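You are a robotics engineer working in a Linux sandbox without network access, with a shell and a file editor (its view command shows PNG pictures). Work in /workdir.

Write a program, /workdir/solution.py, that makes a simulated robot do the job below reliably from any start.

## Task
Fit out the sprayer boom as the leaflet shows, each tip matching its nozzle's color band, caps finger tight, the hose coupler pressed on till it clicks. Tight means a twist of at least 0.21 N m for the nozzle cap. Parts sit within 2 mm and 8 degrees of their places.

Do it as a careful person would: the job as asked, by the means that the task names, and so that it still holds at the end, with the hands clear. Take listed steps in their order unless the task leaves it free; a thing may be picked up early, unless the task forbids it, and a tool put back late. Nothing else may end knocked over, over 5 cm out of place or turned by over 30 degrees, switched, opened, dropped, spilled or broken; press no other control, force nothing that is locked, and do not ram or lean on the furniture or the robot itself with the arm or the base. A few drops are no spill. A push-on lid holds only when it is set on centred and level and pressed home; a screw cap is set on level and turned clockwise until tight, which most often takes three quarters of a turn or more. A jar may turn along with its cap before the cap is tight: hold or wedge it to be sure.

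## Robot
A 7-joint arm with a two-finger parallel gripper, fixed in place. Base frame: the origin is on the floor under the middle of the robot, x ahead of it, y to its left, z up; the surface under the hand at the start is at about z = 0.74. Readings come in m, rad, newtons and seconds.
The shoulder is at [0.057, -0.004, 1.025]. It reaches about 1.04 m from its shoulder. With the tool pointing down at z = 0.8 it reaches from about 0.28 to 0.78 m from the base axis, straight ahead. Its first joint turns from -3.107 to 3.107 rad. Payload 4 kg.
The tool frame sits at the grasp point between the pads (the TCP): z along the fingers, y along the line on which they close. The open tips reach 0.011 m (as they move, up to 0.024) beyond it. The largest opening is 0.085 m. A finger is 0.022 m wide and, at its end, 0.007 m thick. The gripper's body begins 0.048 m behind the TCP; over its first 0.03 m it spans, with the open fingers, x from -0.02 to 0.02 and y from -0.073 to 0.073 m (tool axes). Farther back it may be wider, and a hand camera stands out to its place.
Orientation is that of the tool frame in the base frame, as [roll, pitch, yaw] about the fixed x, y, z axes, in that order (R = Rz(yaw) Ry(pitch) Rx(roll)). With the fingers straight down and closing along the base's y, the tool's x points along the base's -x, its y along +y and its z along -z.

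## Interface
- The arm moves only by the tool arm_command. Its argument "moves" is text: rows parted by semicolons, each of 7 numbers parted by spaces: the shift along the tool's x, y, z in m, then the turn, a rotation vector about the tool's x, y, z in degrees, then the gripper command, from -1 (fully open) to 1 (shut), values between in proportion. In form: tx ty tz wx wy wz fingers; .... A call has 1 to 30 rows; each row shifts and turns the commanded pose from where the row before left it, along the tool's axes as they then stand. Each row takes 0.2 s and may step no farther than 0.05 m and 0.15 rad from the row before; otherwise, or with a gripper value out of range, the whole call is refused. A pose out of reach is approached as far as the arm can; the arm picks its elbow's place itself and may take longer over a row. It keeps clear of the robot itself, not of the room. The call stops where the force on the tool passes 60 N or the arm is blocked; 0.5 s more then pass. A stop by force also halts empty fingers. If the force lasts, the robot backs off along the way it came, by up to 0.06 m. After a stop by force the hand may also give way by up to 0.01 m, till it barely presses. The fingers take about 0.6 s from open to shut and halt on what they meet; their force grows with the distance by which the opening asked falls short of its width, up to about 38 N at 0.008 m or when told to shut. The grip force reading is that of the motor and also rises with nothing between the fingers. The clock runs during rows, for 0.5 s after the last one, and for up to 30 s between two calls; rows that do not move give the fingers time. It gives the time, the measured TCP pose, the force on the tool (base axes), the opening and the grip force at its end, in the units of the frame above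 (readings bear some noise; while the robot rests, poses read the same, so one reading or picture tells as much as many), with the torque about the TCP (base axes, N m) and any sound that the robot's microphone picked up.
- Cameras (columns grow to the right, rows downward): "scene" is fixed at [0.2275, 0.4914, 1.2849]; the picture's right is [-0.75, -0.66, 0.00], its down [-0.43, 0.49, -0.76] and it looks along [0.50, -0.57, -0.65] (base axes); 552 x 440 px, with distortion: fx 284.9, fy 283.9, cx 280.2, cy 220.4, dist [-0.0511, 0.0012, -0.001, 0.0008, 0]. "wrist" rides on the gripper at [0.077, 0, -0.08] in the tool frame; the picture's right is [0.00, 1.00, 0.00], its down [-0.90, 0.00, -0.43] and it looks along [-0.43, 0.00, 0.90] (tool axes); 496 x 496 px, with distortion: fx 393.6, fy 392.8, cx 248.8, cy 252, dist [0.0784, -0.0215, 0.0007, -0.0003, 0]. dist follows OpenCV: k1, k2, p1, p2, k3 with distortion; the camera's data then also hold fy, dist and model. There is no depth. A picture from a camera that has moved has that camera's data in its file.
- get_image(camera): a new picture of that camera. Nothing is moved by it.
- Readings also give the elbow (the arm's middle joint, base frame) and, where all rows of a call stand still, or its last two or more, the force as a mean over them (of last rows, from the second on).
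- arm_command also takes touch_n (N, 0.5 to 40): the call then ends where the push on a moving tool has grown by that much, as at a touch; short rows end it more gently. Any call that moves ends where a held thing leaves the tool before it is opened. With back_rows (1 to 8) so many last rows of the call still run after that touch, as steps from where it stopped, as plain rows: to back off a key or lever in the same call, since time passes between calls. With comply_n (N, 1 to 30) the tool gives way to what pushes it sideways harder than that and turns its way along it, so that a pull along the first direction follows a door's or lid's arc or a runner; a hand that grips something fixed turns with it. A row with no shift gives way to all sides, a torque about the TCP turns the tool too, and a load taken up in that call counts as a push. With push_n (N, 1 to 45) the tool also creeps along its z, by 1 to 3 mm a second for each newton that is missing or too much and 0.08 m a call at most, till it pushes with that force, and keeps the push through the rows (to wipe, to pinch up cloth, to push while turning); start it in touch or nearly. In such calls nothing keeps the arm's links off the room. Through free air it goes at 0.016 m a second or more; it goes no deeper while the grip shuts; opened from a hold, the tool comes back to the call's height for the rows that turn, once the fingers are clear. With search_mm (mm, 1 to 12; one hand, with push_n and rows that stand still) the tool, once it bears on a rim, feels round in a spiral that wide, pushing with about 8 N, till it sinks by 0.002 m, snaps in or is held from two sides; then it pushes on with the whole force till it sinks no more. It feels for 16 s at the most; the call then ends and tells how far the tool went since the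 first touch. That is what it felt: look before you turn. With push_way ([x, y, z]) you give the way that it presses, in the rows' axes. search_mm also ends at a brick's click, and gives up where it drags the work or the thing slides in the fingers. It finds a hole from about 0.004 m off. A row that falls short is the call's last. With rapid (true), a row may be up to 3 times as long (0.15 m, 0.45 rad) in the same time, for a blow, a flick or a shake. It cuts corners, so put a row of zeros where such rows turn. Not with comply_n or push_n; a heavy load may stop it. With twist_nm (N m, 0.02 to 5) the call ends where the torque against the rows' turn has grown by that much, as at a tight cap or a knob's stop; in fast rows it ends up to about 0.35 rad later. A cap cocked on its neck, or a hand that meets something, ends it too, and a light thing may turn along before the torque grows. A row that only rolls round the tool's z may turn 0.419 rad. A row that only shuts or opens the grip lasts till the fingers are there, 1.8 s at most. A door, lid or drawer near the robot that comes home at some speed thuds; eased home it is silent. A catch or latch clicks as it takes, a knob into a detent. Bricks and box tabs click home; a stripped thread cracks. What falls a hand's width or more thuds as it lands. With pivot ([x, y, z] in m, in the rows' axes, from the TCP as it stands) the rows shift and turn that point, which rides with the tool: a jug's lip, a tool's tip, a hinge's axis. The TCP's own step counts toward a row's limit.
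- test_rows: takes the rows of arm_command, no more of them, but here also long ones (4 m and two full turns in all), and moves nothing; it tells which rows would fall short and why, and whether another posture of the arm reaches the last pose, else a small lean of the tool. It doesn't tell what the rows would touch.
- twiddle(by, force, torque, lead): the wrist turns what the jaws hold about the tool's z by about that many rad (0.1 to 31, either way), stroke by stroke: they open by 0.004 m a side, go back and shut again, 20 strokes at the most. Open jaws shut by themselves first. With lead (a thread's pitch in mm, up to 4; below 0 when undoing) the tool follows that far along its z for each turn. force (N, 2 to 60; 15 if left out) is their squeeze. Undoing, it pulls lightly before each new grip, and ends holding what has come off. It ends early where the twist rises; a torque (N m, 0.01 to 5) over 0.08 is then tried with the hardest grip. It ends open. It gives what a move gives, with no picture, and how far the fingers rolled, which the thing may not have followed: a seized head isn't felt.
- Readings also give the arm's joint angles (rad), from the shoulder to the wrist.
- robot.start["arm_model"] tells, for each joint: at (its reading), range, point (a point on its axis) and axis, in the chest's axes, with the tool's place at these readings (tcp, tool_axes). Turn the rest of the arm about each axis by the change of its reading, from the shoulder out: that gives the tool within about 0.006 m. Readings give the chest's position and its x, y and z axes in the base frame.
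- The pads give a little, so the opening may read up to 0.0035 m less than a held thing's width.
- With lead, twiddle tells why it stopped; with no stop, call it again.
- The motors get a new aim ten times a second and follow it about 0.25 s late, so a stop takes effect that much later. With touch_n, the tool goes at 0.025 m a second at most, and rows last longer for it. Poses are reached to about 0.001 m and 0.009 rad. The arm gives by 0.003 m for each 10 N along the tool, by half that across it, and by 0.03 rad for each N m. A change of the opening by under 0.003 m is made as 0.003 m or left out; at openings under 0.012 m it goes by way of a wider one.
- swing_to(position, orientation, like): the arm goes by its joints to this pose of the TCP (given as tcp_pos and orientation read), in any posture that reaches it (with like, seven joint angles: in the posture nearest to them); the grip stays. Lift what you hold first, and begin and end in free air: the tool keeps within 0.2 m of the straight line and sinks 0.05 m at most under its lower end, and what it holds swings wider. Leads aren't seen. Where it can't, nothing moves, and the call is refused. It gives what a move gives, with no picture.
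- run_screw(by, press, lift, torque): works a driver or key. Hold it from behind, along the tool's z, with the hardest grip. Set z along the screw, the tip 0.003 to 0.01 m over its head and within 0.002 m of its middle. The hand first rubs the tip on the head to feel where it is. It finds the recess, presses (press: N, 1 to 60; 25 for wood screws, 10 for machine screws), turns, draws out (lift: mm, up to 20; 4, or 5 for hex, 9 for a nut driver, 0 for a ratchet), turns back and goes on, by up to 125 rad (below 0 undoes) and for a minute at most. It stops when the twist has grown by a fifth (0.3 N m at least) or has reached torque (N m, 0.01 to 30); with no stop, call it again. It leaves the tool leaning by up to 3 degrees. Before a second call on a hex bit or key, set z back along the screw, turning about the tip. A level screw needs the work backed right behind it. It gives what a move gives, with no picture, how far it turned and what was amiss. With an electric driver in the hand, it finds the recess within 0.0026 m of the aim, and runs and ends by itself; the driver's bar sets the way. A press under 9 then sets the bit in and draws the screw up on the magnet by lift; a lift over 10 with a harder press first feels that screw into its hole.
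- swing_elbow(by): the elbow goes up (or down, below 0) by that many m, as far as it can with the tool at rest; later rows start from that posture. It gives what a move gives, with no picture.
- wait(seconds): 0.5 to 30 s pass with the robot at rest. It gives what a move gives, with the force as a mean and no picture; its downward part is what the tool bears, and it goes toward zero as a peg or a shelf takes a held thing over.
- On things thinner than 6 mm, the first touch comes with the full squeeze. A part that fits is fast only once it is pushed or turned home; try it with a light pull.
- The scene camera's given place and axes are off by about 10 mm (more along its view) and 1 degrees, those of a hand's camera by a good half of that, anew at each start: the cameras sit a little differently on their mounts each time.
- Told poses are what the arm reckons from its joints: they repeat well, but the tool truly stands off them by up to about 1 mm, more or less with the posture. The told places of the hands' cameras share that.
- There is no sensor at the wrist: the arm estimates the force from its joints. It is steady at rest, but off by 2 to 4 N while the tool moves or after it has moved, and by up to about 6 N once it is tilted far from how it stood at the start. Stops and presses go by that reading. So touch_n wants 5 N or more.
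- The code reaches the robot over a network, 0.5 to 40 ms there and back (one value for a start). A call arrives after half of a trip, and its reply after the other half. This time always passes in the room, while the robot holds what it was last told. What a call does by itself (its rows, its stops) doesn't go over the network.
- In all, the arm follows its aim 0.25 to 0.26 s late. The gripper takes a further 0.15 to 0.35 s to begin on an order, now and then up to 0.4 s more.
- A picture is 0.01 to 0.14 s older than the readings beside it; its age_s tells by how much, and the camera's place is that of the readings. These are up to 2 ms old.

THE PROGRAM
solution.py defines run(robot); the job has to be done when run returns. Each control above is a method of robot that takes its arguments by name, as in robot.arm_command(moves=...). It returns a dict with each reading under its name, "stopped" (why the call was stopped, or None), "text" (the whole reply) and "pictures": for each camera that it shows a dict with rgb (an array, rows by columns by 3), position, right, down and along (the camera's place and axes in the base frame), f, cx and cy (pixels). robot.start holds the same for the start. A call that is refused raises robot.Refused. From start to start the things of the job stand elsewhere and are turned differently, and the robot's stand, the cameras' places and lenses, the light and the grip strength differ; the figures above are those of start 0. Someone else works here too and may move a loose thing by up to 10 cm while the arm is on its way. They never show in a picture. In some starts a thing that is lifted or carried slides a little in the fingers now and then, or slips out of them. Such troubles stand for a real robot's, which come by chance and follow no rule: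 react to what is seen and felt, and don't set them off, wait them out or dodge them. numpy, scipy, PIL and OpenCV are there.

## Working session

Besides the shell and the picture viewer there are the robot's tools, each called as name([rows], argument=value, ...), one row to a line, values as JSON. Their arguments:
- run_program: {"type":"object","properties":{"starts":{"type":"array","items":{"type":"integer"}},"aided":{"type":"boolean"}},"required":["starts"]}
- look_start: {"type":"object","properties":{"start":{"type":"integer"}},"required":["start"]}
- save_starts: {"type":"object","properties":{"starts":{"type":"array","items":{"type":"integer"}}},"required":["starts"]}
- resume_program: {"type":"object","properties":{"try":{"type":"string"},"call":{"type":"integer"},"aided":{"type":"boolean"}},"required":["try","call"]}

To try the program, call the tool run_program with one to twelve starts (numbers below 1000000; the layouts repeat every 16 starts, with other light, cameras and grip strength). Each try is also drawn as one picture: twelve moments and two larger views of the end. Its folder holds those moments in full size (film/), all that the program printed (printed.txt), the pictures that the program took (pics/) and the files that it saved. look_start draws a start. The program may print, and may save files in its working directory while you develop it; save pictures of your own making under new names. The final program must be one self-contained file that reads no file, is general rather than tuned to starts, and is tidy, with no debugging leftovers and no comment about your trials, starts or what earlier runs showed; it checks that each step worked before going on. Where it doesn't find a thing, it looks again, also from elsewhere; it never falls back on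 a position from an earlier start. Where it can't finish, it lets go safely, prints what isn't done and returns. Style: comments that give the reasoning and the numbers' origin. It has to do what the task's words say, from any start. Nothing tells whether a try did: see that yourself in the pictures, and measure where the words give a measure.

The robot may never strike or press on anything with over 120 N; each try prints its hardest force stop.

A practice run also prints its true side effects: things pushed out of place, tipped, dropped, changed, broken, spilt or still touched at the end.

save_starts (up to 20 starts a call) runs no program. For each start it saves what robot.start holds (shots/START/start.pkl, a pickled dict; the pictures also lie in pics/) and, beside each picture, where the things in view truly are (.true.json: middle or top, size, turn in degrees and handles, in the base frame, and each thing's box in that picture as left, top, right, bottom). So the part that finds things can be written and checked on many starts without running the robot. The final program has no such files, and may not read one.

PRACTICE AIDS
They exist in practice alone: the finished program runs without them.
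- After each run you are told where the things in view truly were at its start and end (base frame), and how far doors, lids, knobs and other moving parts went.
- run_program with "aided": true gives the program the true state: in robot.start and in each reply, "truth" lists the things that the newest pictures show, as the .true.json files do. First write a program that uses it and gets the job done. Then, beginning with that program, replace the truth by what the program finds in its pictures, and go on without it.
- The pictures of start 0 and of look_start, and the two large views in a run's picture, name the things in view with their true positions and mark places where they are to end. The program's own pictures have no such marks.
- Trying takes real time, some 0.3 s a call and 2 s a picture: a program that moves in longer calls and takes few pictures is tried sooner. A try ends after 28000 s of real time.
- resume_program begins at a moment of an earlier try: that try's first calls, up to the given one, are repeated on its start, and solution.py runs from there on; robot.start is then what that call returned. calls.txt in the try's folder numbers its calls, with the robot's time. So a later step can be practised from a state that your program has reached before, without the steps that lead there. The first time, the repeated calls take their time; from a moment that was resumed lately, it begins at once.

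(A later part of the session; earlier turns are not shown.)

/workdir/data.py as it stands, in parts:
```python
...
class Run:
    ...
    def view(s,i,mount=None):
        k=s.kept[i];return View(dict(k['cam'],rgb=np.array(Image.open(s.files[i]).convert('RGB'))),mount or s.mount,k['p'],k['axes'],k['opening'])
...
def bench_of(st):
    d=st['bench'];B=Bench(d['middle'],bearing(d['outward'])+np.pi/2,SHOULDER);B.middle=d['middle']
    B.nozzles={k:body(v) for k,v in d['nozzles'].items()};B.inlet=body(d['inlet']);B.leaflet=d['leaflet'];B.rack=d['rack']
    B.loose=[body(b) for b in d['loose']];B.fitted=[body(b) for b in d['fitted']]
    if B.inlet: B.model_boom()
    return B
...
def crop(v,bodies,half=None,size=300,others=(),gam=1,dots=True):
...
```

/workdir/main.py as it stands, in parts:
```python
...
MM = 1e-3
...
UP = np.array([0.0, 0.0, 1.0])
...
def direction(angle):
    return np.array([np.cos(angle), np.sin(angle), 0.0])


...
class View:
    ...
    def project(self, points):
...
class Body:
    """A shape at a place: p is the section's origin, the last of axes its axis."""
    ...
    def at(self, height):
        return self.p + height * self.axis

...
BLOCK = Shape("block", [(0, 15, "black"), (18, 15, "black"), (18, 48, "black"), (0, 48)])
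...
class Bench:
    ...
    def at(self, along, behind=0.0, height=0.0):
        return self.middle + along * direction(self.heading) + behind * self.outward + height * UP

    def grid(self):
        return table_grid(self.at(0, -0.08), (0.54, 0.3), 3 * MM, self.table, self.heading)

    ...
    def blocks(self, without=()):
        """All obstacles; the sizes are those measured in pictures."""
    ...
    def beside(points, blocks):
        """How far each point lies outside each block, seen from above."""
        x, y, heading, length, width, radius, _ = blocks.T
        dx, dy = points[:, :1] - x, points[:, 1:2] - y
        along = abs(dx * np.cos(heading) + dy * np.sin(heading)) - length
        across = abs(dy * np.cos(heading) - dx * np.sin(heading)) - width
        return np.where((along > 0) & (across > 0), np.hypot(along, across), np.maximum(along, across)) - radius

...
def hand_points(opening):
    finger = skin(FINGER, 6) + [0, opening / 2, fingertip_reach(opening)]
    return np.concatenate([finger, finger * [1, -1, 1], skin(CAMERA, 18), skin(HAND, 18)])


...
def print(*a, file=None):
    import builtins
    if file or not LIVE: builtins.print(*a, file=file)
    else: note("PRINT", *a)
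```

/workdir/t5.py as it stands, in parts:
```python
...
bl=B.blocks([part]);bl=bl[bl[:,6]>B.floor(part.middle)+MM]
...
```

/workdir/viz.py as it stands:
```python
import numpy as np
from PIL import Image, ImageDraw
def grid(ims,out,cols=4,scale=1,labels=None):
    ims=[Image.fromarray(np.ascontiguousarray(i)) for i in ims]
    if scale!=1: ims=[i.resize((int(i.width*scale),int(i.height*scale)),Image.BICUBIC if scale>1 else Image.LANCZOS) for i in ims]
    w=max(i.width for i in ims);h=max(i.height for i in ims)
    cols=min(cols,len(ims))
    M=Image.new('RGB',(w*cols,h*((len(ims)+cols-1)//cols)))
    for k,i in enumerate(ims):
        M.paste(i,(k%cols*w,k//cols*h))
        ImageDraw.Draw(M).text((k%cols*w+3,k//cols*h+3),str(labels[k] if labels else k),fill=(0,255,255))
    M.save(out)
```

```bash
cd /workdir && cat src/70_job.py dbg.py
```

```text
# --------------------------------------------------------------------- job

# Height of a seated part's foot over the rim of its nozzle or the top of the inlet.
SEATED = {STRAINER: -38 * MM, WASHER: -6 * MM, CAP: -12.3 * MM, COUPLER: -19 * MM, **{tip: -2.2 * MM for tip in TIPS.values()}}
THREAD_START = -8 * MM    # where the foot of an unturned cap rests
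THREAD_PITCH = 1.5 * MM
WOOD = np.array([0.72, 0.62, 0.485])      # the table's colour, by which the pictures are balanced


class Fitter:
    def __init__(self, robot):
        self.robot, self.arm = robot, Arm(robot)
        self.mount = Mount.told(robot.start["pictures"]["wrist"], self.arm.p, self.arm.axes)
        self.bench = self.planner = None
        self.grip = None      # while a part is held
        self.last_seen = None

    # ---- moving and looking

    def snap(self):
        reading = self.robot.get_image(camera="wrist")
        keep(self, reading)
        return View(reading["pictures"]["wrist"], self.mount, self.arm.p, self.arm.axes, self.arm.opening)

    def travel(self, p, axes):
        """Goes up, across at the lowest height that is clear, and down. Loose
        parts may stand anywhere, so all the table counts as 32 mm high."""
        arm, bench = self.arm, self.bench
        blocks = np.vstack([bench.blocks(), block(bench.middle, bench.table + STRAINER.height, radius=2)])
        points = hand_points(max(arm.width, round(arm.opening, 3)))
        if self.grip:
            part = self.grip.part
            points = np.vstack([points, [part.at(height) + part.axes @ direction(angle) * radius
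                                         for radius, height in part.shape.section for angle in range(6)]])
        for height in np.arange(max(arm.aim_p[2], p[2]), 1.3, 0.015):
            corners = [(arm.aim_p, arm.aim_axes), (at_height(arm.aim_p, height), arm.aim_axes), (at_height(p, height), axes), (p, axes)]
            legs = [[arm.within_reach(*pose) for pose in arm.line(a, b) + [b]] for a, b in zip(corners, corners[1:])]
            if all(bench.clearance(q + points @ turned.T, blocks) > 15 * MM for q, turned in legs[1]):
                if not arm.follow(sum(legs, [])):
                    raise Trouble(f"a move ended early ({arm.reading['stopped']})")
                arm.aim_here()
                return
        raise Trouble("no clear way")

    def look(self, target, distance, heading, pitch):
        """A picture of a place, from the nearest pose to the wished one that is easy and clear."""
        blocks, points = self.bench.blocks(), hand_points(self.arm.width)
        changes = itertools.product((0, 20, -20, 45, -45, 90, -90), (0, -10, 10, -20, 20), (0, 0.03, 0.07))
        for veer, nod, back in sorted(changes, key=lambda change: np.abs(change) @ [1 / 30, 1 / 10, 1 / 0.03]):
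            axes = pitched(heading + veer * DEG, pitch + nod * DEG)
            sight = self.mount.place + (distance + back) * self.mount.axes[:, 2]
            about = np.cross(direction(self.arm.azimuth(target)), UP)
            for _ in range(20):
                if self.arm.stretch(target - axes @ sight, axes) > 0.95:
                    axes = turn(2 * DEG * about) @ axes
            p = target - axes @ sight
            if self.arm.ease(p, axes) > 0.3 and self.bench.clearance(p + points @ axes.T, blocks) > 18 * MM:
                self.travel(p, axes)
                return self.snap()
        raise Trouble("no pose to look from")

    def survey(self):
        """Finds the boom, the leaflet and the parts, and corrects the hand's camera."""
        arm = self.arm
        arm.move(at_height(arm.p, 1.1))
        for azimuth in (0, 0.7, -0.7, 0):
            # The arm itself may hide the plate from the scene camera.
            picture = self.robot.get_image(camera="scene")["pictures"]["scene"]
            score, middle, heading = spot_plate([View(picture, Mount.told(picture))], arm.shoulder, 0.95, 5 * MM, np.arange(0, 180, 3) * DEG)
            if score > GREEN_PLATE:
                azimuth = arm.azimuth(middle)
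            arm.elbow_up(at_height(arm.shoulder + 0.4 * direction(azimuth), 1.08), azimuth)
            if score > GREEN_PLATE:
                break
        else:
            raise Trouble("the boom is not to be seen")
        self.bench = bench = Bench(middle, heading, arm.shoulder)
        ahead = bearing(bench.outward)
        arm.width = 70 * MM
        views = [self.look(bench.at(along, 0.03), 0.32, ahead, -25 * DEG) for along in np.linspace(-0.35, 0.35, 6)]
        views += [self.look(bench.at(along, -0.17), 0.3, ahead - 2 * along, 0) for along in np.linspace(0.36, -0.36, 7)]
        self.mount.gains = WOOD / np.median(np.concatenate([view.rgb[:300:4, ::4].reshape(-1, 3) for view in views]), axis=0)
        score, middle, heading = spot_plate(views, middle, 0.08, 2.5 * MM, heading + np.arange(-8, 8.1, 0.5) * DEG)
        self.bench = bench = Bench(middle, heading, arm.shoulder)
        self.planner = Planner(arm, bench, self.mount)
        note("leaflet", bench.find_leaflet(views), score)
        arm.width = 50 * MM
        close = [self.look(bench.at(along * NOZZLE_SPACING, 0, RIM_HEIGHT - 0.02), 0.2, ahead + veer * DEG, 10 * DEG)
                 for veer, alongs in ((-110, (-0.9, 0, 0.9)), (0, (0.75, -0.75)), (110, (-0.9, 0, 0.9))) for along in alongs]
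        pad_views = views[7::2] + close[::3]
        seek_pads(self.mount, pad_views)
        q = fit([], pad_views, [0] * 6, reaches=(5, 3, 2, 1.5), mount=self.mount)
        note("pads", q)
        note("boom", bench.find_boom(close), bench.middle, self.mount.place)
        note("leaflet", bench.find_leaflet(views))
        for shape, count in STOCK.items():
            bench.find(shape, count, views + close, bench.grid(), shape is COUPLER)
            if shape is WASHER:
                bench.find_rack(views)
        stash("survey", self)

    # ---- taking and letting go

    @property
    def held(self):
        return self.grip.part.carried(self.arm.p, self.arm.axes)

    def relocate(self, body, view, span, others):
        """Shifts a body level to where one picture shows it. Returns whether it shows."""
        trial = body.carried()
        seek(trial, [view], span, others=others)
        quality = fit([trial], [view], [2, 2, 0, 0, 0, 5 * body.lying], others=others) * painted(trial, [view], others)
        note("  relocate", len(KEPT) - 1, body.shape.name, quality, (trial.p - body.p) / MM)
        if quality > GOOD_FIT:
            body.p, body.axes = trial.p, trial.axes
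        return quality > GOOD_FIT

    def take(self, part, grip, stance):
        arm, bench = self.arm, self.bench
        arm.width = stance.opening
        self.travel(*stance.pose(grip, HOVER))
        if not self.relocate(part, self.snap(), 6 * MM, bench.near(part.p, [part])):
            self.lose(part, "is not where it was seen")
        if not arm.settle(*stance.pose(grip), grip.point):
            self.lose(part, "cannot be reached")
        self.snap()
        stash("between", self, part)
        inside = part.carried(-arm.axes.T @ arm.p, arm.axes.T)
        arm.set_opening(grip.width - (9 if part.shape in (CAP, COUPLER) else 4) * MM)
        note("  opening", arm.opening / MM, arm.reading["finger_force"], inside.p / MM - grip.part.p / MM)
        # The pads give, and empty jaws go on to the opening asked.
        if not -2.5 * MM < arm.opening - grip.width < 1.5 * MM:
            self.lose(part, "is not between the pads")
        grip.part = Body(part.shape, inside.p * [1, 0, 1], inside.axis * [1, 0, 1])
        self.grip = grip
        bench.loose.remove(part)
        self.snap()
        stash("gripped", self, part)
        if not arm.move(arm.aim_p + HOVER * UP, step=12 * MM):
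            raise Trouble(f"the {part.shape.name} did not come up")
        self.snap()
        stash("lifted", self, part)

    def lose(self, part, why):
        self.bench.loose.remove(part)
        self.last_seen = part.middle
        raise Trouble(f"the {part.shape.name} {why}")

    def aim_at(self, seat, stance):
        """Brings the held part over its seat and measures both from there."""
        self.travel(*stance.pose(self.grip, HOVER))
        view = self.snap()
        seen = seat.carried()
        self.relocate(seen, view, 0, [self.held, *(part for part in self.bench.fitted if apart(part.p, seat.p) < 0.01)])
        stance.body.p = at_height((seen if apart(seen.p, seat.p) < 1.5 * MM else seat).p, stance.body.p[2])
        stash("over", self, seat)

    def let_go(self, stance):
        self.arm.set_opening(stance.opening)
        self.grip = None

    def rise(self):
        self.arm.move(*self.arm.within_reach(self.arm.aim_p + HOVER * UP, self.arm.aim_axes), step=15 * MM)

    def drop_in(self, seat, stance):
        free = self.arm.settle(*stance.pose(self.grip), self.grip.point, 0.25 * MM)
        note("  drop", free, (self.held.p - stance.body.p) / MM)
        self.snap()
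        stash("down", self, seat)
        self.let_go(stance)

    def screw_on(self, nozzle, stance):
        arm, cap = self.arm, stance.body
        arm.settle(*stance.pose(self.grip, 10 * MM), self.grip.point, 0.3 * MM)
        arm.feel_to(arm.aim_p - 13 * MM * UP)
        note("  cap set", (self.held.p - cap.p) / MM, arm.force)
        if self.held.p[2] > cap.p[2] + 2.5 * MM:
            raise Trouble("the cap does not go over the thread")
        self.let_go(stance)
        self.rise()
        grip, run = self.planner.stroke(cap, nozzle)
        note("  stroke", grip.pitch / DEG, len(run))
        opening = arm.width = min(stance.opening for stance in run)
        self.travel(*run[0].pose(grip, HOVER))
        if not arm.settle(*run[0].pose(grip), grip.point):
            raise Trouble("the pads do not go round the cap")
        turns, stops = 0.0, 0
        while turns < 5:
            arm.set_opening(grip.width - 12 * MM)
            sinks = MM + np.arange(len(run)) * HEADING_STEP / (2 * np.pi) * THREAD_PITCH
            start = arm.roll(cap.p, heading_and_lean(arm.axes)[0])
            arm.follow([stance.pose(grip, -sink) for stance, sink in zip(run, sinks)], twist_nm=0.4)
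            stops = stops + 1 if "torque" in (arm.reading["stopped"] or "") else 0
            angle = start - arm.roll(cap.p, heading_and_lean(arm.axes)[0])
            turns += angle / (2 * np.pi)
            note("  turns", turns, stops, arm.force, arm.opening / MM, arm.reading["joint angles"])
            cap.p[2] = nozzle.p[2] + max(SEATED[CAP], THREAD_START - turns * THREAD_PITCH)
            arm.set_opening(opening)
            if stops == 2:
                return
            back = run[int(np.clip(angle / HEADING_STEP, 0, len(run) - 1))::-1]
            arm.follow([stance.pose(grip) for stance in back])
        raise Trouble("the cap does not get tight")

    def press_on(self, inlet, stance):
        arm = self.arm
        arm.settle(*stance.pose(self.grip, 22 * MM), self.grip.part.p)
        arm.move(arm.aim_p - 25 * MM * UP, step=4 * MM, touch_n=12)
        note("  coupler set", (self.held.p - stance.body.p) / MM, arm.force, arm.reading.get("heard"))
        if self.held.p[2] > stance.body.p[2] + 7 * MM:
            raise Trouble("the coupler does not go over the inlet")
        # The arm gives twice as much along the tool as across it, so this step adds 5 N straight down.
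        step = arm.axes @ (np.array([0.15, 0.15, 0.3]) * MM * (arm.axes.T @ (-5 * UP)))
        for _ in range(16):
            if arm.reading.get("heard") or np.linalg.norm(arm.force) > 53:
                break
            arm.move(arm.aim_p + step)
            note("  press", (self.held.p - stance.body.p) / MM, arm.force, arm.reading.get("heard"))
        clicked = arm.reading.get("heard")
        arm.move(arm.p, arm.axes)
        if not clicked:
            raise Trouble("the coupler does not click")
        self.let_go(stance)

    def set_aside(self, part, goal, seat):
        """Lays a part down elsewhere, turned so that it can be taken to its goal."""
        grip, take, give = self.planner.detour(part, goal, seat)
        note(" detour", grip.pitch / DEG, take.cost, give.cost, give.body.p, give.body.axis)
        self.take(part, grip, take)
        self.travel(*give.pose(grip, HOVER))
        self.arm.settle(*give.pose(grip), grip.point)
        self.let_go(give)
        self.bench.loose.append(give.body)
        self.rise()

    def search(self, shape):
        """Looks for a missing part: around where it was last seen, then all over the bench."""
        bench = self.bench
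        count = len(bench.parts(shape)) + 1
        spot = at_height(self.last_seen, bench.table)
        azimuth, ahead = self.arm.azimuth(spot), bearing(bench.outward)
        rounds = [([(spot, azimuth + veer * DEG) for veer in (-110, 0, 110)], 0.16),
                  ([(spot + 0.14 * direction(azimuth + k * 60 * DEG), azimuth) for k in range(6)], 0.3),
                  ([(bench.at(side * along, behind), ahead + side * 50 * DEG) for side, behind in ((1, 0.05), (-1, -0.12), (1, -0.26))
                    for along in np.linspace(-0.45, 0.45, 7)], 1.0)]
        self.arm.width, self.last_seen = 70 * MM, None
        views = []
        for looks, span in rounds:
            for target, heading in looks:
                with contextlib.suppress(Trouble):
                    views.append(self.look(target, 0.27, heading, -10 * DEG))
            grid = table_grid(spot, (span, span), 3 * MM, bench.table) if span < 1 else bench.grid()
            bench.find(shape, count, views, grid, True)
            if len(bench.parts(shape)) >= count:
                stash("found", self, bench.loose[-1])
                return

    def mount_part(self, shape, seat):
        arm, bench = self.arm, self.bench
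        for _ in range(5):
            try:
                if self.last_seen is not None:
                    self.search(shape)
                goal = Body(shape, seat.p + (THREAD_START if shape is CAP else SEATED[shape]) * UP)
                parts = sorted(bench.parts(shape), key=lambda part: apart(part.p, seat.p))
                if not parts:
                    raise Trouble(f"no {shape.name} is to be seen")
                plan = min(filter(None, (self.planner.transfer(part, goal, seat) for part in parts)), key=lambda plan: plan[0], default=None)
                if not plan:
                    self.set_aside(parts[0], goal, seat)
                    continue
                cost, grip, take, give = plan
                note(f"{shape.name} -> {seat.shape.name}", "cost", cost, "pitch", round(grip.pitch / DEG), "off", grip.point[0], take.body.p, take.cost, give.cost, "lift", give.lift / MM)
                self.take(take.body, grip, take)
                self.aim_at(seat, give)
                {CAP: self.screw_on, COUPLER: self.press_on}.get(shape, self.drop_in)(seat, give)
                self.rise()
                self.snap()
                stash("seated", self, seat, goal)
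                bench.fitted.append(goal)
                return
            except Trouble as trouble:
                note("TROUBLE", trouble)
                print(f"Trying again: {trouble}.")
                if self.grip:
                    self.last_seen = self.held.middle
                    self.grip = None
                arm.set_opening(max(arm.width, HOLDS[shape][0] * MM + 8 * MM))
                self.rise()
        raise Trouble(f"the {shape.name} is not on the {seat.shape.name}")


def run(robot):
    fitter = Fitter(robot)
    try:
        fitter.survey()
        nozzles = fitter.bench.nozzles
        for colours in (["red"], ["blue", "yellow"]):
            for shape in (STRAINER, WASHER, None, CAP):
                for colour in colours:
                    with contextlib.suppress(Trouble):
                        fitter.mount_part(shape or TIPS[colour], nozzles[colour])
        fitter.mount_part(COUPLER, fitter.bench.inlet)
    except Trouble as trouble:
        print(f"Not done: {trouble}.")
    fitter.rise()


import os, pickle, time
np.set_printoptions(suppress=True, precision=4, linewidth=220)
NOTES, KEPT, STASH, T0 = [], [], [], time.time()
LIVE = not os.path.exists('src')
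def note(*a):
    s = " ".join(f"{x:.3f}" if isinstance(x, (float, np.floating)) else str(x) for x in a)
    NOTES.append(s)
    if LIVE:
        with open('log.txt', 'a') as f: print(s, file=f)
def plain(b): return b and (b.shape.name, b.p.copy(), b.axis.copy())
def state(F):
    B = F.bench
    return dict(mount=(F.mount.place, F.mount.axes, F.mount.gains), held=F.grip and plain(F.grip.part), wall=time.time() - T0, cpu=time.process_time(), t=F.arm.reading['t'],
                bench=B and dict(middle=B.middle, outward=B.outward, nozzles={k: plain(v) for k, v in B.nozzles.items()}, inlet=plain(B.inlet), leaflet=B.leaflet, rack=B.rack,
                                 loose=[plain(b) for b in B.loose], fitted=[plain(b) for b in B.fitted]))
def dump():
    if LIVE: pickle.dump((KEPT, STASH), open('kept.pkl', 'wb'))
def keep(F, r):
    import inspect
    KEPT.append(dict(cam={k: v for k, v in r['pictures']['wrist'].items() if k != 'rgb'}, p=F.arm.p, axes=F.arm.axes, opening=F.arm.opening, truth=r.get('truth'), keys=list(r),
                     q=F.arm.reading['joint angles'], who=[f.function for f in inspect.stack(0)[2:6]], **state(F)))
    dump()
def stash(tag, F, *more):
    STASH.append(dict(tag=tag, n=len(KEPT), more=[plain(m) if isinstance(m, Body) else m for m in more], **state(F))); dump()
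def print(*a, file=None):
    import builtins
    if file or not LIVE: builtins.print(*a, file=file)
    else: note("PRINT", *a)
```

View /workdir/start0/pics/000_scene.png

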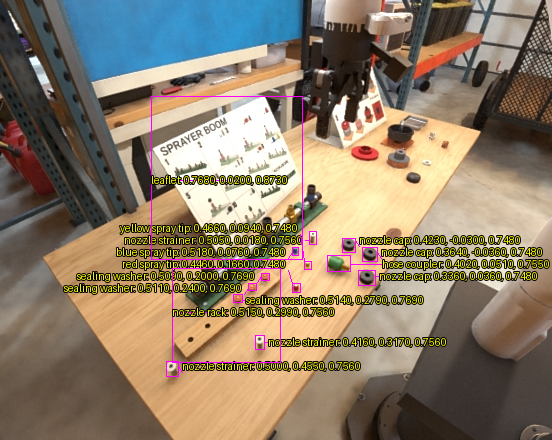

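```bash
cd /workdir && cat data.py && cat t4.py && cat t9.py && cat short.sh && ls runs | tail -30 && ls runs/020_start5 && cat runs/020_start5/printed.txt | head -50
```

```text
import pickle,glob,os,json,time,sys,types
from main import *
import main
from viz import grid
from PIL import Image
np.set_printoptions(suppress=True,precision=2,linewidth=200)
SH={'nozzle strainer':STRAINER,'sealing washer':WASHER,'nozzle cap':CAP,'hose coupler':COUPLER,**{f'{c} spray tip':TIPS[c] for c in COLOURS}}
NAME={s.name:s for s in [*SH.values(),*NOZZLES.values(),INLET]}
def body(b): return b and Body(NAME[b[0]],b[1],b[2])
SHOULDER=np.array([.057,-.004,1.025])
class Run:
    def __init__(s,name):
        s.dir='runs/'+name;s.kept,s.stash=pickle.load(open(s.dir+'/kept.pkl','rb'))
        s.files=sorted(glob.glob(s.dir+'/pics/*_wrist.png'));s.files=s.files[len(s.files)-len(s.kept):] if len(s.files)>len(s.kept) else s.files
        m=(s.stash or s.kept)[-1]['mount'];s.mount=Mount(*m[:2]);s.mount.gains=m[2]
    def view(s,i,mount=None):
        k=s.kept[i];return View(dict(k['cam'],rgb=np.array(Image.open(s.files[i]).convert('RGB'))),mount or s.mount,k['p'],k['axes'],k['opening'])
    def truth(s,idx): return list({(t['name'],tuple(np.round(t['centre'],2))):t for i in idx for t in s.kept[i]['truth'] or []}.values())
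def bench_of(st):
    d=st['bench'];B=Bench(d['middle'],bearing(d['outward'])+np.pi/2,SHOULDER);B.middle=d['middle']
    B.nozzles={k:body(v) for k,v in d['nozzles'].items()};B.inlet=body(d['inlet']);B.leaflet=d['leaflet'];B.rack=d['rack']
    B.loose=[body(b) for b in d['loose']];B.fitted=[body(b) for b in d['fitted']]
    if B.inlet: B.model_boom()
    return B
def fake_arm():
    return Arm(types.SimpleNamespace(start=pickle.load(open('shots/0/start.pkl','rb'))))
def crop(v,bodies,half=None,size=300,others=(),gam=1,dots=True):
    b=bodies[0];c3=b.at(b.shape.section[:,1].min()/2+b.shape.section[:,1].max()/2);c=v.project(c3[None])[0]
    half=(half or 30*MM)*v.focal[0]/np.linalg.norm(c3-v.eye);k=size/2/half
    g=np.stack(np.meshgrid(np.arange(size),np.arange(size)),-1)/k+c-half
    im=np.ascontiguousarray((255*(np.clip(v.sample(g,how=cv2.INTER_CUBIC),0,255)/255)**gam).astype(np.uint8))
    for b,col in zip(bodies if dots else [],[(0,255,255),(255,0,255),(0,255,0),(255,255,0)]):
        P,T,pa=b.outline(v.eye,others);P=b.p+P@b.axes.T
        for u in (v.project(P[v.sees(P)])-c+half)*k: cv2.circle(im,tuple(int(round(x)) for x in u),1 if size>250 else 0,col,-1)
    return im
from data import *
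ims=[];lab=[]
for a in sys.argv[3:]:
    run,s,*idx=a.split(':');r=Run(f'{run}_start{s}')
    for i in map(int,idx):
        v=r.view(i);st=[x for x in r.stash if x['n']==i+1][0]
        b=body(st['more'][1]) if st['tag']=='seated' else body(st['held']).carried(v.p,v.axes) if st['held'] else body(st['more'][0])
        ims.append(crop(v,[b],(22 if b.shape.radius<.01 else 32)*MM,int(sys.argv[2]),gam=.6));lab.append(f"{s}:{i} {st['tag']}")
grid(ims,'v/a.png',int(sys.argv[1]),labels=lab)
from data import *
import collections
def go(name):
    r=Run(name);o=[]
    for st in r.stash:
        if st['tag'] not in ('between','over','seated'): continue
        i=st['n']-1;v=r.view(i);B=bench_of(st)
        if st['tag']=='seated':
            seat,b=map(body,st['more']);others=[seat]+[f for f in B.fitted if apart(f.p,seat.p)<.01];others=[x for x in others if b.shape is not CAP or x.shape in TIPS.values()]
            t=b.carried();q=fit([t],[v],[1,1,0,0,0,0],frame=turn(UP*heading_and_lean(v.axes)[0]),others=others)
        else:
            b=body(st['held']).carried(v.p,v.axes) if st['held'] else body(st['more'][0]);others=[] if st['held'] else [x for x in B.near(b.p) if apart(x.p,b.p)>.003]
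            t=b.carried();q=fit([t],[v],[1,1,0,0,0,0],frame=v.axes,others=others)
        d=(t.p-b.p)@v.axes*1e3
        o.append((st['tag'],b.shape.name.split()[-1],f"{name[9:]}:{i}",q,painted(t,[v],others),d[0],d[1]))
    return o
if __name__=='__main__':
    from multiprocessing import Pool
    D=collections.defaultdict(list)
    for o in Pool(2).imap(go,sys.argv[1:]):
        for x in o: D[x[:2]].append(x[2:])
    for k in sorted(D):
        A=np.array([x[1:] for x in D[k]]);print(*k,len(A),'q',np.percentile(A[:,0],[5,50]),'paint',np.percentile(A[:,1],[5,50]),'dx',np.percentile(A[:,2],[5,50,95]),'dy',np.percentile(A[:,3],[5,95]))
        print('     ',' | '.join(f"{n} {q:.2f} {p:.2f} {x:.1f} {y:.1f}" for n,q,p,x,y in D[k] if q<.5 or p<.5 and k[1]!='strainer' or np.hypot(x,y)>.9)[:420])
sed -E 's/([0-9]\.[0-9][0-9][0-9]?)[0-9]*/\1/g; s/ +/ /g' | cut -c1-${1:-200}
008_start0
009_start0
010_start0
011_start0
012_start0
013_start0
014_start0
015_start0
016_start0
017_start0
017_start1
017_start3
018_start0
018_start1
018_start2
018_start3
019_start0
020_start1
020_start3
020_start4
020_start5
020_start6
020_start7
020_start8
020_start9
021_start5
022_start5
023_start0
024_start5
025_start5
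calls.txt
film
film.png
kept.pkl
log.txt
pics
printed.txt
solution.py
```

```bash
cd /workdir && grep -v "^find" runs/020_start5/log.txt | sh short.sh 150 | head -90; tail -3 runs/020_start5/calls.txt | cut -c1-200
```

```text
leaflet 0.812 0.589
pads 0.986
boom [0. 0. 0.689 0. 0.690 0. 0.690 0.024 0. ]
boom True [0.689 0.050 0.739] [ 0.073 0.001 -0.076]
leaflet 0.840
strainer -> red nozzle cost 0.333 pitch -5 off 0.000 [0.627 0.032 0.739] 0.000 0.000 lift 11.965
 relocate 21 strainer 0.844 [-0.309 0.078 0. ]
 settle 2 [ 0.407 -0.019 0.37 ]
 opening 16.700 18.700 [ 0.444 -0.068 -0.332]
 relocate 25 red nozzle 0.680 [ 0.019 -0.211 0. ]
 settle 4 [-0.126 0.045 -0.436]
 drop True [ 0.144 0.078 12.402]
washer -> red nozzle cost 0.377 pitch -5 off 0.000 [0.566 0.214 0.766] 0.044 0.000 lift 7.172
 relocate 28 washer 0.821 [-0.356 -0.025 0. ]
 settle 2 [-0.456 0.134 -0.142]
 opening 17.000 19.500 [-0.216 -0.428 0.124]
 relocate 32 red nozzle 0.729 [ 0.078 -0.157 0. ]
 settle 3 [-0.206 -0.226 -0.133]
 drop True [0.213 0.232 7.305]
red tip -> red nozzle cost 0.333 pitch -5 off 0.000 [ 0.524 -0.246 0.739] 0.000 0.000 lift 0.000
 relocate 35 red tip 1.000 [-0.809 0.057 0. ]
 settle 1 [ 0.201 -0.243 -0.057]
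 opening 12.100 20.000 [0.278 0.156 0.081]
 relocate 39 red nozzle 0.674 [ 0.123 -0.019 0. ]
 settle 9 [-0.118 -0.118 -0.596]
 drop True [0.114 0.102 0.596]
cap -> red nozzle cost 0.333 pitch -5 off 0.000 [ 0.601 -0.201 0.739] 0.000 0.000 lift 0.000
 relocate 42 cap 0.848 [-0.190 0.305 0. ]
 settle 2 [-0.398 -0.178 0.181]
 opening 32.500 39.800 [-0.269 0.311 -0.205 ]
 relocate 46 red nozzle 0.675 [ 0.264 -0.071 0. ]
 settle 2 [0.048 0.030 0.009]
 cap set [-0.142 0.009 0.495] [0.8 0.1 5.7]
 stroke -0.000 61
 settle 2 [-0.117 -0.026 -0.256]
 turns 0.832 0 [-0.4 1.6 -1.4] 31.900 [0.583, 1.117, 0.724, 0.764, -0.648, 1.419, -2.353]
 turns 1.665 0 [2.4 2.1 0.6] 31.900 [0.579, 1.117, 0.717, 0.759, -0.644, 1.421, -2.358]
 turns 2.498 0 [0.8 0.8 0.4] 31.900 [0.583, 1.119, 0.724, 0.761, -0.648, 1.421, -2.353]
 STOP stopped in row 7: the torque grew by the amount asked; the commanded pose is now the measured one stopped in row 7: the torque grew by the amoun
 turns 2.986 1 [1.5 1.3 0.2] 31.900 [0.485, 1.075, 0.391, 0.752, -0.351, 1.36, -0.298]
 STOP stopped in row 4: the torque grew by the amount asked; the commanded pose is now the measured one stopped in row 4: the torque grew by the amoun
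 turns 3.009 2 [0. 1.1 0.6] 32.500 [0.311, 1.079, -0.168, 0.737, 0.15, 1.335, 2.419]
strainer -> blue nozzle cost 0.333 pitch -5 off 0.000 [0.481 0.288 0.739] 0.000 0.000 lift 11.965
 relocate 48 strainer 0.870 [-0.114 -0.063 0. ]
 settle 2 [-0.282 0.459 -0.029]
 opening 16.700 19.500 [ 0.032 -0.588 0.031]
 relocate 52 blue nozzle 0.806 [ 0.025 -0.356 0. ]
 settle 8 [ 0.052 -0.349 -0.478]
 drop True [-0.132 0.417 12.443]
strainer -> yellow nozzle cost 0.333 pitch -5 off 0.000 [0.443 0.196 0.739] 0.000 0.000 lift 11.965
 relocate 55 strainer 0.833 [-0.377 -0.080 0. ]
 settle 1 [ 0.298 0.318 -0.128]
 opening 16.700 19.600 [ 0.438 -0.256 0.165]
 relocate 59 yellow nozzle 0.792 [-0.383 -0.585 0. ]
 settle 3 [ 0.262 -0.199 0.010]
 drop True [-0.271 0.311 11.954]
washer -> blue nozzle cost 0.386 pitch -5 off 0.000 [0.564 0.174 0.766] 0.053 0.000 lift 7.172
 relocate 62 washer 0.839 [-0.260 0.122 0. ]
 settle 1 [-0.040 0.338 0.057]
 opening 17.000 20.100 [ 0.232 -0.256 -0.038]
 relocate 66 blue nozzle 0.841 [-0.223 -0.275 0. ]
 settle 4 [-0.067 -0.170 -0.072]
 drop True [0.064 0.172 7.244]
washer -> yellow nozzle cost 0.377 pitch -5 off 0.000 [0.562 0.134 0.766] 0.044 0.000 lift 7.172
 relocate 69 washer 0.821 [-0.174 0.083 0. ]
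 settle 3 [ 0.382 0.292 -0.146]
 opening 17.000 19.700 [0.462 0.026 0.188 ]
 relocate 73 yellow nozzle 0.841 [-0.200 -0.486 0. ]
 settle 2 [-0.148 0.009 -0.082]
 drop True [0.146 0.003 7.254]
blue tip -> blue nozzle cost 0.333 pitch -5 off 0.000 [0.454 0.123 0.739] 0.000 0.000 lift 0.000
 relocate 76 blue tip 1.000 [ 0.177 -0.245 0. ]
 settle 2 [-0.156 0.104 0.042]
 opening 11.500 19.800 [-0.121 -0.102 -0.053]
 relocate 80 blue nozzle 0.811 [-0.016 -0.101 0. ]
 settle 3 [0.029 0.188 0.056]
 drop True [-0.055 -0.217 -0.055]
yellow tip -> yellow nozzle cost 0.347 pitch -5 off 0.000 [0.624 0.096 0.739] 0.013 0.000 lift 0.000
 relocate 83 yellow tip 0.922 [-0.834 -0.237 0. ]
 settle 3 [-0.071 -0.186 -0.053]
 opening 12.100 18.600 [-0.109 0.146 0.044]
 relocate 87 yellow nozzle 0.886 [-0.323 -0.535 0. ]
 settle 4 [ 0.058 -0.157 -0.251]
 drop True [-0.068 0.171 0.251]
cap -> blue nozzle cost 0.333 pitch -5 off 0.000 [ 0.470 -0.093 0.739] 0.000 0.000 lift 0.000
 relocate 90 cap 0.848 [-0.489 -0.077 0. ]
 settle 3 [0.389 0.201 0.272]
 opening 32.500 40.100 [ 0.318 -0.267 -0.243]
 relocate 94 blue nozzle 0.850 [-0.177 -0.203 0. ]
 settle 3 [-0.290 0.029 0.347]
504 1044.6 s arm_command
505 1046.2 s arm_command
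506 1047.7 s arm_command
```

```bash
cd /workdir && grep -h "washer ->" runs/018_start*/log.txt runs/020_start*/log.txt | sh short.sh 150; cat exp_w.py; cat model.py | head -c 600; cat par.py
```

```text
washer -> red nozzle cost 0.359 pitch 5 off 0.000 [0.513 0.279 0.767 ] 0.026 0.000 lift 7.172
washer -> blue nozzle cost 0.373 pitch -5 off 0.000 [0.510 0.239 0.767 ] 0.039 0.000 lift 7.172
washer -> yellow nozzle cost 0.412 pitch -5 off 0.000 [0.508 0.199 0.767 ] 0.079 0.000 lift 7.172
washer -> red nozzle cost 0.406 pitch -5 off 0.000 [0.611 0.322 0.766] 0.013 0.059 lift 7.172
washer -> blue nozzle cost 0.346 pitch -5 off 0.000 [0.599 0.284 0.766] 0.013 0.000 lift 7.172
washer -> yellow nozzle cost 0.333 pitch -5 off 0.000 [0.587 0.245 0.766] 0.000 0.000 lift 7.172
washer -> red nozzle cost 1.623 pitch -20 off 0.005 [ 0.321 -0.550 0.766] 0.009 0.037 lift 10.177
washer -> blue nozzle cost 0.360 pitch -5 off 0.000 [ 0.401 -0.553 0.766] 0.027 0.000 lift 7.172
washer -> yellow nozzle cost 0.711 pitch -10 off 0.000 [ 0.361 -0.551 0.766] 0.044 0.000 lift 7.626
washer -> red nozzle cost 1.363 pitch -15 off 0.005 [0.637 0.258 0.765] 0.009 0.110 lift 9.353
washer -> blue nozzle cost 0.360 pitch -5 off 0.000 [0.645 0.338 0.765] 0.026 0.000 lift 7.172
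washer -> yellow nozzle cost 0.499 pitch -5 off 0.000 [0.641 0.298 0.765] 0.024 0.142 lift 7.172
washer -> red nozzle cost 0.751 pitch -10 off 0.000 [0.641 0.168 0.766] 0.084 0.000 lift 7.626
washer -> blue nozzle cost 0.516 pitch -5 off 0.000 [0.647 0.129 0.766] 0.079 0.103 lift 7.172
washer -> yellow nozzle cost 0.412 pitch -5 off 0.000 [0.653 0.089 0.766] 0.079 0.000 lift 7.172
washer -> red nozzle cost 0.377 pitch -5 off 0.000 [0.566 0.214 0.766] 0.044 0.000 lift 7.172
washer -> blue nozzle cost 0.386 pitch -5 off 0.000 [0.564 0.174 0.766] 0.053 0.000 lift 7.172
washer -> yellow nozzle cost 0.377 pitch -5 off 0.000 [0.562 0.134 0.766] 0.044 0.000 lift 7.172
washer -> red nozzle cost 0.673 pitch -5 off 0.005 [0.532 0.261 0.766] 0.027 0.069 lift 7.129
washer -> blue nozzle cost 0.369 pitch -5 off 0.000 [0.521 0.340 0.766] 0.036 0.000 lift 7.172
washer -> yellow nozzle cost 0.376 pitch -5 off 0.000 [0.527 0.300 0.766] 0.043 0.000 lift 7.172
washer -> red nozzle cost 0.747 pitch -10 off 0.000 [0.511 0.222 0.765] 0.080 0.000 lift 7.626
washer -> blue nozzle cost 0.412 pitch 5 off 0.000 [0.523 0.184 0.765] 0.078 0.000 lift 7.172
washer -> yellow nozzle cost 0.412 pitch -5 off 0.000 [0.535 0.146 0.765] 0.079 0.000 lift 7.172
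washer -> red nozzle cost 0.940 pitch -10 off 0.005 [0.519 0.320 0.766] 0.000 0.029 lift 7.539
washer -> blue nozzle cost 0.348 pitch 5 off 0.000 [0.520 0.400 0.766] 0.015 0.000 lift 7.172
washer -> yellow nozzle cost 0.351 pitch -5 off 0.000 [0.520 0.360 0.766] 0.018 0.000 lift 7.172
washer -> red nozzle cost 0.351 pitch -5 off 0.000 [0.464 0.360 0.766] 0.018 0.000 lift 7.172
washer -> blue nozzle cost 0.360 pitch -5 off 0.000 [0.464 0.320 0.766] 0.026 0.000 lift 7.172
washer -> yellow nozzle cost 0.351 pitch -5 off 0.000 [0.465 0.280 0.766] 0.018 0.000 lift 7.172

def run(robot):
    robot.start.setdefault("arm_model",pickle.loads(MODEL))
    arm=Arm(robot);arm.width=.0135
    def see(tag):
        T=[t for t in robot.get_image(camera='wrist')['truth'] if t['name']=='sealing washer']
        t=min(T,key=lambda t:np.linalg.norm(t['centre']-arm.p),default=None);note(tag,arm.opening,arm.p,t and (t['centre'],t['tilt']))
    arm.move(arm.p+RISE*UP);see('held')
    for w in STEPS:
        arm.set_opening(w*MM);see(w)
    arm.move(arm.p+.05*UP,step=.015);see('up')

MODEL=b'\x80\x04\x95b\x03\x00\x00\x00\x00\x00\x00}\x94(\x8c\x02at\x94]\x94(G\xbf\xe6m\xef\xc7\xa3\x98 G?\xe4:\xa7\x9b\xba\xdc\nG\xbf\xf8\xfe=\x1c\xc1\x00\xe7G?\xf6\xfe\\\x91\xd1N<G?\xe4[\x810\x16HAG?\xfa\xc5\xa1\xca\xc0\x83\x12G@\x02\xdbG\x84#\x0f\xd0e\x8c\x05range\x94]\x94(]\x94(G\xc0\x08oD\x91)\x88\x90G@\x08oD\x91)\x88\x90e]\x94(G\xc0\x01\x97\xc6\xfb\xd2s\xd6G@\x01\x97\xc6\xfb\xd2s\xd6e]\x94(G\xc0\x08oD\x91)\x88\x90G@\x08oD\x91)\x88\x90e]\x94(G?\xa1\xdf\xb98\x9bR\x00G@\x04>\xef^\xc8\x0cte]\x94(G\xc0\x08oD\x91)\x88\x90G@\x08oD\x91)\x88\x90e]\x94(G\xc0\x00V\x19\x11H\xfd\xa0G@\x00V\x19\x11H\xfRISE=0;STEPS=[16.6,19.7]
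```

```bash
cd /workdir && grep -v "^find" runs/020_start1/log.txt | grep -n -B4 -A6 "TROUBLE the strainer" | sh short.sh 330 | head -50; grep -h "press" runs/020_start5/log.txt | tail -4 | sh short.sh; cat t5.py; cat t3.py
```

```text
62- drop True [-0.198 0.185 11.988]
63-strainer -> yellow nozzle cost 4.833 pitch -15 off 0.007 [ 0.224 -0.671 0.747] 3.009 0.000 lift 13.312
64- relocate 55 strainer 0.966 [-0.069 0.011 0. ]
65- STOP stopped in row 12: the force on the tool changed by as much as was asked; the commanded pose now lies on the row's line, as far along as the tool got stopped in row 12: the force on the tool changed by as much as was asked; the commanded pose now lies on the row's line, as far along as the tool got [ 0.222 -0.659 0.805]
66:TROUBLE the strainer cannot be reached
67-PRINT Trying again: the strainer cannot be reached.
68-strainer -> yellow nozzle cost 4.833 pitch -15 off 0.007 [ 0.224 -0.671 0.747] 3.009 0.000 lift 13.312
69- relocate 59 strainer 0.982 [-0.136 0.236 0. ]
70- STOP stopped in row 12: the force on the tool changed by as much as was asked; the commanded pose now lies on the row's line, as far along as the tool got stopped in row 12: the force on the tool changed by as much as was asked; the commanded pose now lies on the row's line, as far along as the tool got [ 0.222 -0.659 0.805]
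71:TROUBLE the strainer cannot be reached
72-PRINT Trying again: the strainer cannot be reached.
73-strainer -> yellow nozzle cost 4.833 pitch -15 off 0.007 [ 0.224 -0.671 0.747] 3.009 0.000 lift 13.312
74- relocate 63 strainer 0.983 [-0.310 0.216 0. ]
75- settle 6 [-0.218 -0.473 -0.348]
76- opening 16.800 17.500 [0.385 0.396 0.462]
77- relocate 67 yellow nozzle 0.721 [-0.230 -0.035 0. ]
 press [ 1.100 -1.198 1.328 ] [-10.2 6.5 27.8] None
 press [ 1.100 -1.198 1.328 ] [-10.6 6.6 29.5] None
 press [ 1.075 -1.207 1.327] [-12.8 7.8 31.4] None
 press [ 1.075 -1.207 1.227] [-12.1 8.5 32.9] None
from data import *
arm=fake_arm();r=Run(sys.argv[1]);B=bench_of(r.stash[0]);P=Planner(arm,B,r.mount)
part=min(B.parts(STRAINER),key=lambda b:abs((b.p-B.middle)@B.outward));F=np.stack([direction(B.heading),B.outward,UP],1)
print((part.p-B.middle)@F*1e3)
bl=B.blocks([part]);bl=bl[bl[:,6]>B.floor(part.middle)+MM]
for pitch in (0,-10,-20,-30,-40,-50,20,30,40):
    o=[]
    for off in (0,5,-5,8,-8):
        g=Grip(STRAINER,pitch*DEG,off*MM);res=[]
        for h in np.arange(0,360,5)*DEG:
            p,ax=g.pose(part,h);pts=p+hand_points(g.width+4*MM)@ax.T
            d=np.maximum(B.beside(pts,bl),pts[:,2:]-bl[:,6]);k=np.unravel_index(d.argmin(),d.shape)
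            res.append((d.min()*1e3,arm.roll(p,h)/DEG,min(arm.ease(p,ax),arm.ease(p+HOVER*UP,ax)),*k))
        o.append("%.1f r%.0f e%.1f p%d b%d"%max(res))
    print(pitch,' | '.join(o))
vs=[r.view(i) for i in range(18)];vs=sorted([v for v in vs if v.sees(part.middle[None])[0]],key=lambda v:np.linalg.norm(v.eye-part.p))[:4]
grid([crop(v,[part],40*MM,330,gam=.7) for v in vs],'v/a.png',4)
from data import *
arm=fake_arm()
def go(name):
    r=Run(name);B=bench_of(r.stash[0]);P=Planner(arm,B,r.mount);o=[name];t0=time.time()
    B.loose=[B.rested(b if b.lying else Body(b.shape,b.middle-UP*b.shape.height/2)) for b in B.loose]
    for part in B.loose:
        seat=B.inlet if part.shape is COUPLER else B.nozzles.get(part.shape.name.split()[0],B.nozzles['red'])
        goal=Body(part.shape,seat.p+(THREAD_START if part.shape is CAP else SEATED[part.shape])*UP)
        pl=P.transfer(part,goal,seat)
        if pl: c,g,a,b=pl;o.append(f"{part.shape.name[:3]} {g.pitch/DEG:.0f}/{g.point[0]*1e3:.0f} {a.cost:.1f} {b.cost:.1f}")
        else:
            try: g,a,b=P.detour(part,goal,seat);pl=P.transfer(b.body,goal,seat,[part]);o.append(f"{part.shape.name[:3]} DET {g.pitch/DEG:.0f} {a.cost:.1f} {b.cost:.1f} > {pl[1].pitch/DEG:.0f}/{pl[1].point[0]*1e3:.0f} {pl[2].cost:.1f} {pl[3].cost:.1f}")
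            except Trouble: o.append(part.shape.name[:3]+' NONE')
    for n in B.nozzles.values():
        g,run=P.stroke(Body(CAP,n.p+THREAD_START*UP),n);o.append(f"S{g.pitch/DEG:.0f}:{len(run)}")
    return ' | '.join(o)+f' t {time.time()-t0:.0f}'
if __name__=='__main__':
    from multiprocessing import Pool
    for x in Pool(2).imap(go,sys.argv[1:]): print(x)
```

```bash
cd /workdir && OMP_NUM_THREADS=1 python t5.py 020_start1 && cat > t10.py <<'E'
from data import *
r=Run('020_start1');B=bench_of(r.kept[55]);F=np.stack([direction(B.heading),B.outward,UP],1)
k=r.kept[55];print(k['opening'],(k['p']-B.middle)@F*1e3,F.T@k['axes'],k['q'])
k=r.kept[64];print((k['p']-B.middle)@F*1e3)
print([(n.shape.name,(n.p-B.middle)@F*1e3) for n in [*B.nozzles.values(),B.inlet]])
p=np.array([.2225,-.6595,.8055]);bl=B.blocks();pts=p+hand_points(k['opening'])@k['axes'].T
d=np.maximum(B.beside(pts,bl),pts[:,2:]-bl[:,6])
for j in np.argsort(d.min(0))[:4]: i=d[:,j].argmin();print(j,d[i,j]*1e3,hand_points(k['opening'])[i]*1e3,(pts[i]-B.middle)@F*1e3)
E
python t10.py; grep -m2 -A0 "STOP stopped in row 12" runs/020_start1/log.txt | cut -c300-
```

```text
[-25.97 -17.96   8.  ]
0 -6.2 r191 e-1.8 p151 b3 | -3.2 r6 e0.6 p14 b2 | -3.2 r186 e-1.6 p151 b2 | -0.7 r1 e0.7 p14 b1 | -0.7 r181 e-1.3 p151 b1
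-10 -4.2 r6 e1.0 p13 b3 | -1.2 r-4 e1.0 p14 b2 | -4.6 r-159 e-1.2 p123 b13 | 0.3 r-9 e1.0 p161 b12 | -3.6 r196 e-2.1 p390 b13
-20 -3.0 r6 e1.0 p162 b12 | -1.0 r1 e1.0 p14 b3 | -4.2 r26 e1.0 p8 b3 | 0.6 r-4 e1.0 p13 b1 | -4.9 r26 e1.0 p161 b12
-30 -2.9 r6 e1.0 p161 b12 | -1.2 r1 e1.0 p14 b3 | -3.2 r26 e1.0 p7 b3 | 0.4 r-4 e1.0 p161 b12 | -3.5 r16 e1.0 p158 b12
-40 -2.3 r17 e1.0 p8 b2 | -1.1 r1 e1.0 p14 b3 | -2.1 r11 e1.0 p8 b3 | 0.2 r-4 e1.0 p161 b12 | -2.2 r11 e1.0 p162 b13
-50 -1.9 r12 e-2.4 p8 b2 | -0.8 r1 e-4.9 p161 b12 | -1.7 r11 e-2.2 p5 b2 | 0.4 r1 e-4.9 p13 b2 | -1.7 r11 e-2.2 p2 b1
20 -3.0 r186 e-1.6 p1 b12 | -4.2 r-154 e0.1 p157 b3 | -1.0 r181 e-1.3 p151 b3 | -4.9 r-154 e0.1 p0 b12 | 0.6 r176 e-1.1 p150 b1
30 -2.9 r186 e-1.6 p0 b12 | -3.2 r-154 e0.1 p156 b3 | -1.2 r181 e-1.3 p151 b3 | -3.5 r196 e-2.1 p3 b12 | 0.4 r176 e-1.1 p0 b12
40 -2.3 r197 e-2.1 p157 b2 | -2.1 r191 e-1.8 p157 b3 | -1.1 r181 e-1.3 p151 b3 | -2.2 r191 e-1.8 p1 b13 | 0.2 r176 e-1.1 p0 b12
0.0288 [-26.7  -30.42 108.15] [[ 0.14 -0.99  0.04]
 [ 0.95  0.15  0.26]
 [ 0.26 -0.   -0.97]] [-1.216, 0.873, 0.208, 1.199, -0.187, 0.824, 0.017]
[-28.   -31.02  57.25]
[('blue nozzle', array([-189.91,    0.03,   88.01])), ('yellow nozzle', array([ 0.05, -0.06, 87.96])), ('red nozzle', array([189.86,   0.03,  88.03])), ('inlet', array([-94.85,   0.02,  74.85]))]
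13 0.870755082091116 [ 11.   -14.8   23.68] [-10.39 -15.93  45.65]
4 4.024208732611778 [11.   22.8  23.68] [-47.56 -10.28  45.52]
14 4.608345318555718 [ 11.   -22.8   23.68] [ -2.48 -17.13  45.68]
37 5.875532220569133 [ 5.5  14.8  23.68] [-40.44 -16.74  44.14]
tool got [ 0.2221 -0.6599  0.8058] [1.51 4.17 6.68] [-1.229, 0.927, 0.19, 1.237, -0.199, 0.728, 0.042]

tool got [ 0.2227 -0.6591  0.8058] [-0.36  2.35  7.1 ] [-1.19, 0.93, 0.262, 1.243, -0.276, 0.733, 0.087]
```

View /workdir/v/a.png

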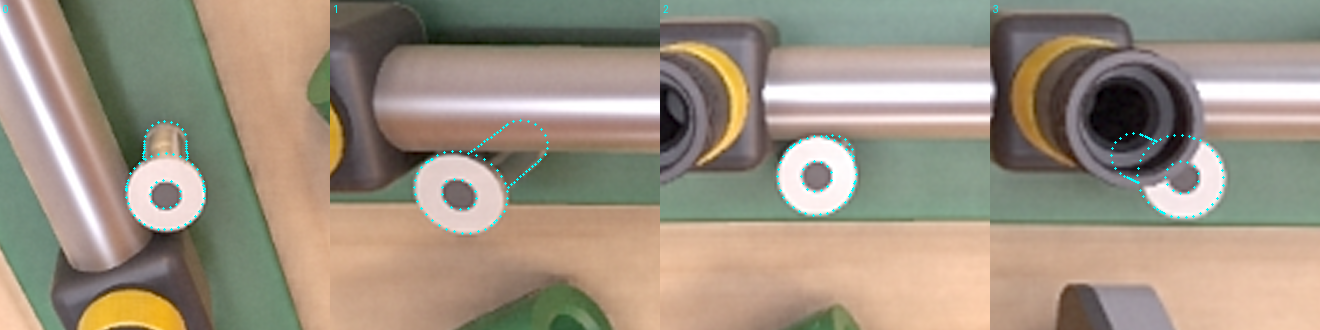

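```bash
cd /workdir && cat > t10.py <<'E'
from data import *
r=Run('020_start1');B=bench_of(r.kept[55]);F=np.stack([direction(B.heading),B.outward,UP],1)
ims=[]
for i in (14,19,55,63):
    v=r.view(i);b=Body(BLOCK,B.at(0));size=330;im=crop(v,[b],32*MM,size,gam=.6,dots=False)
    c3=b.at(.0315);c=v.project(c3[None])[0];half=32*MM*v.focal[0]/np.linalg.norm(c3-v.eye);k=size/2/half
    for z,col in ((47,(0,255,255)),(15,(255,0,255))):
        P=B.middle+np.array([[15,15,z],[15,-15,z],[-15,-15,z],[-15,15,z]])*MM@F.T
        cv2.polylines(im,[((v.project(P)-c+half)*k).astype(np.int32)],True,col,1)
    ims.append(im)
grid(ims,'v/a.png',4)
E
python t10.py
```

```text
(no output)
```

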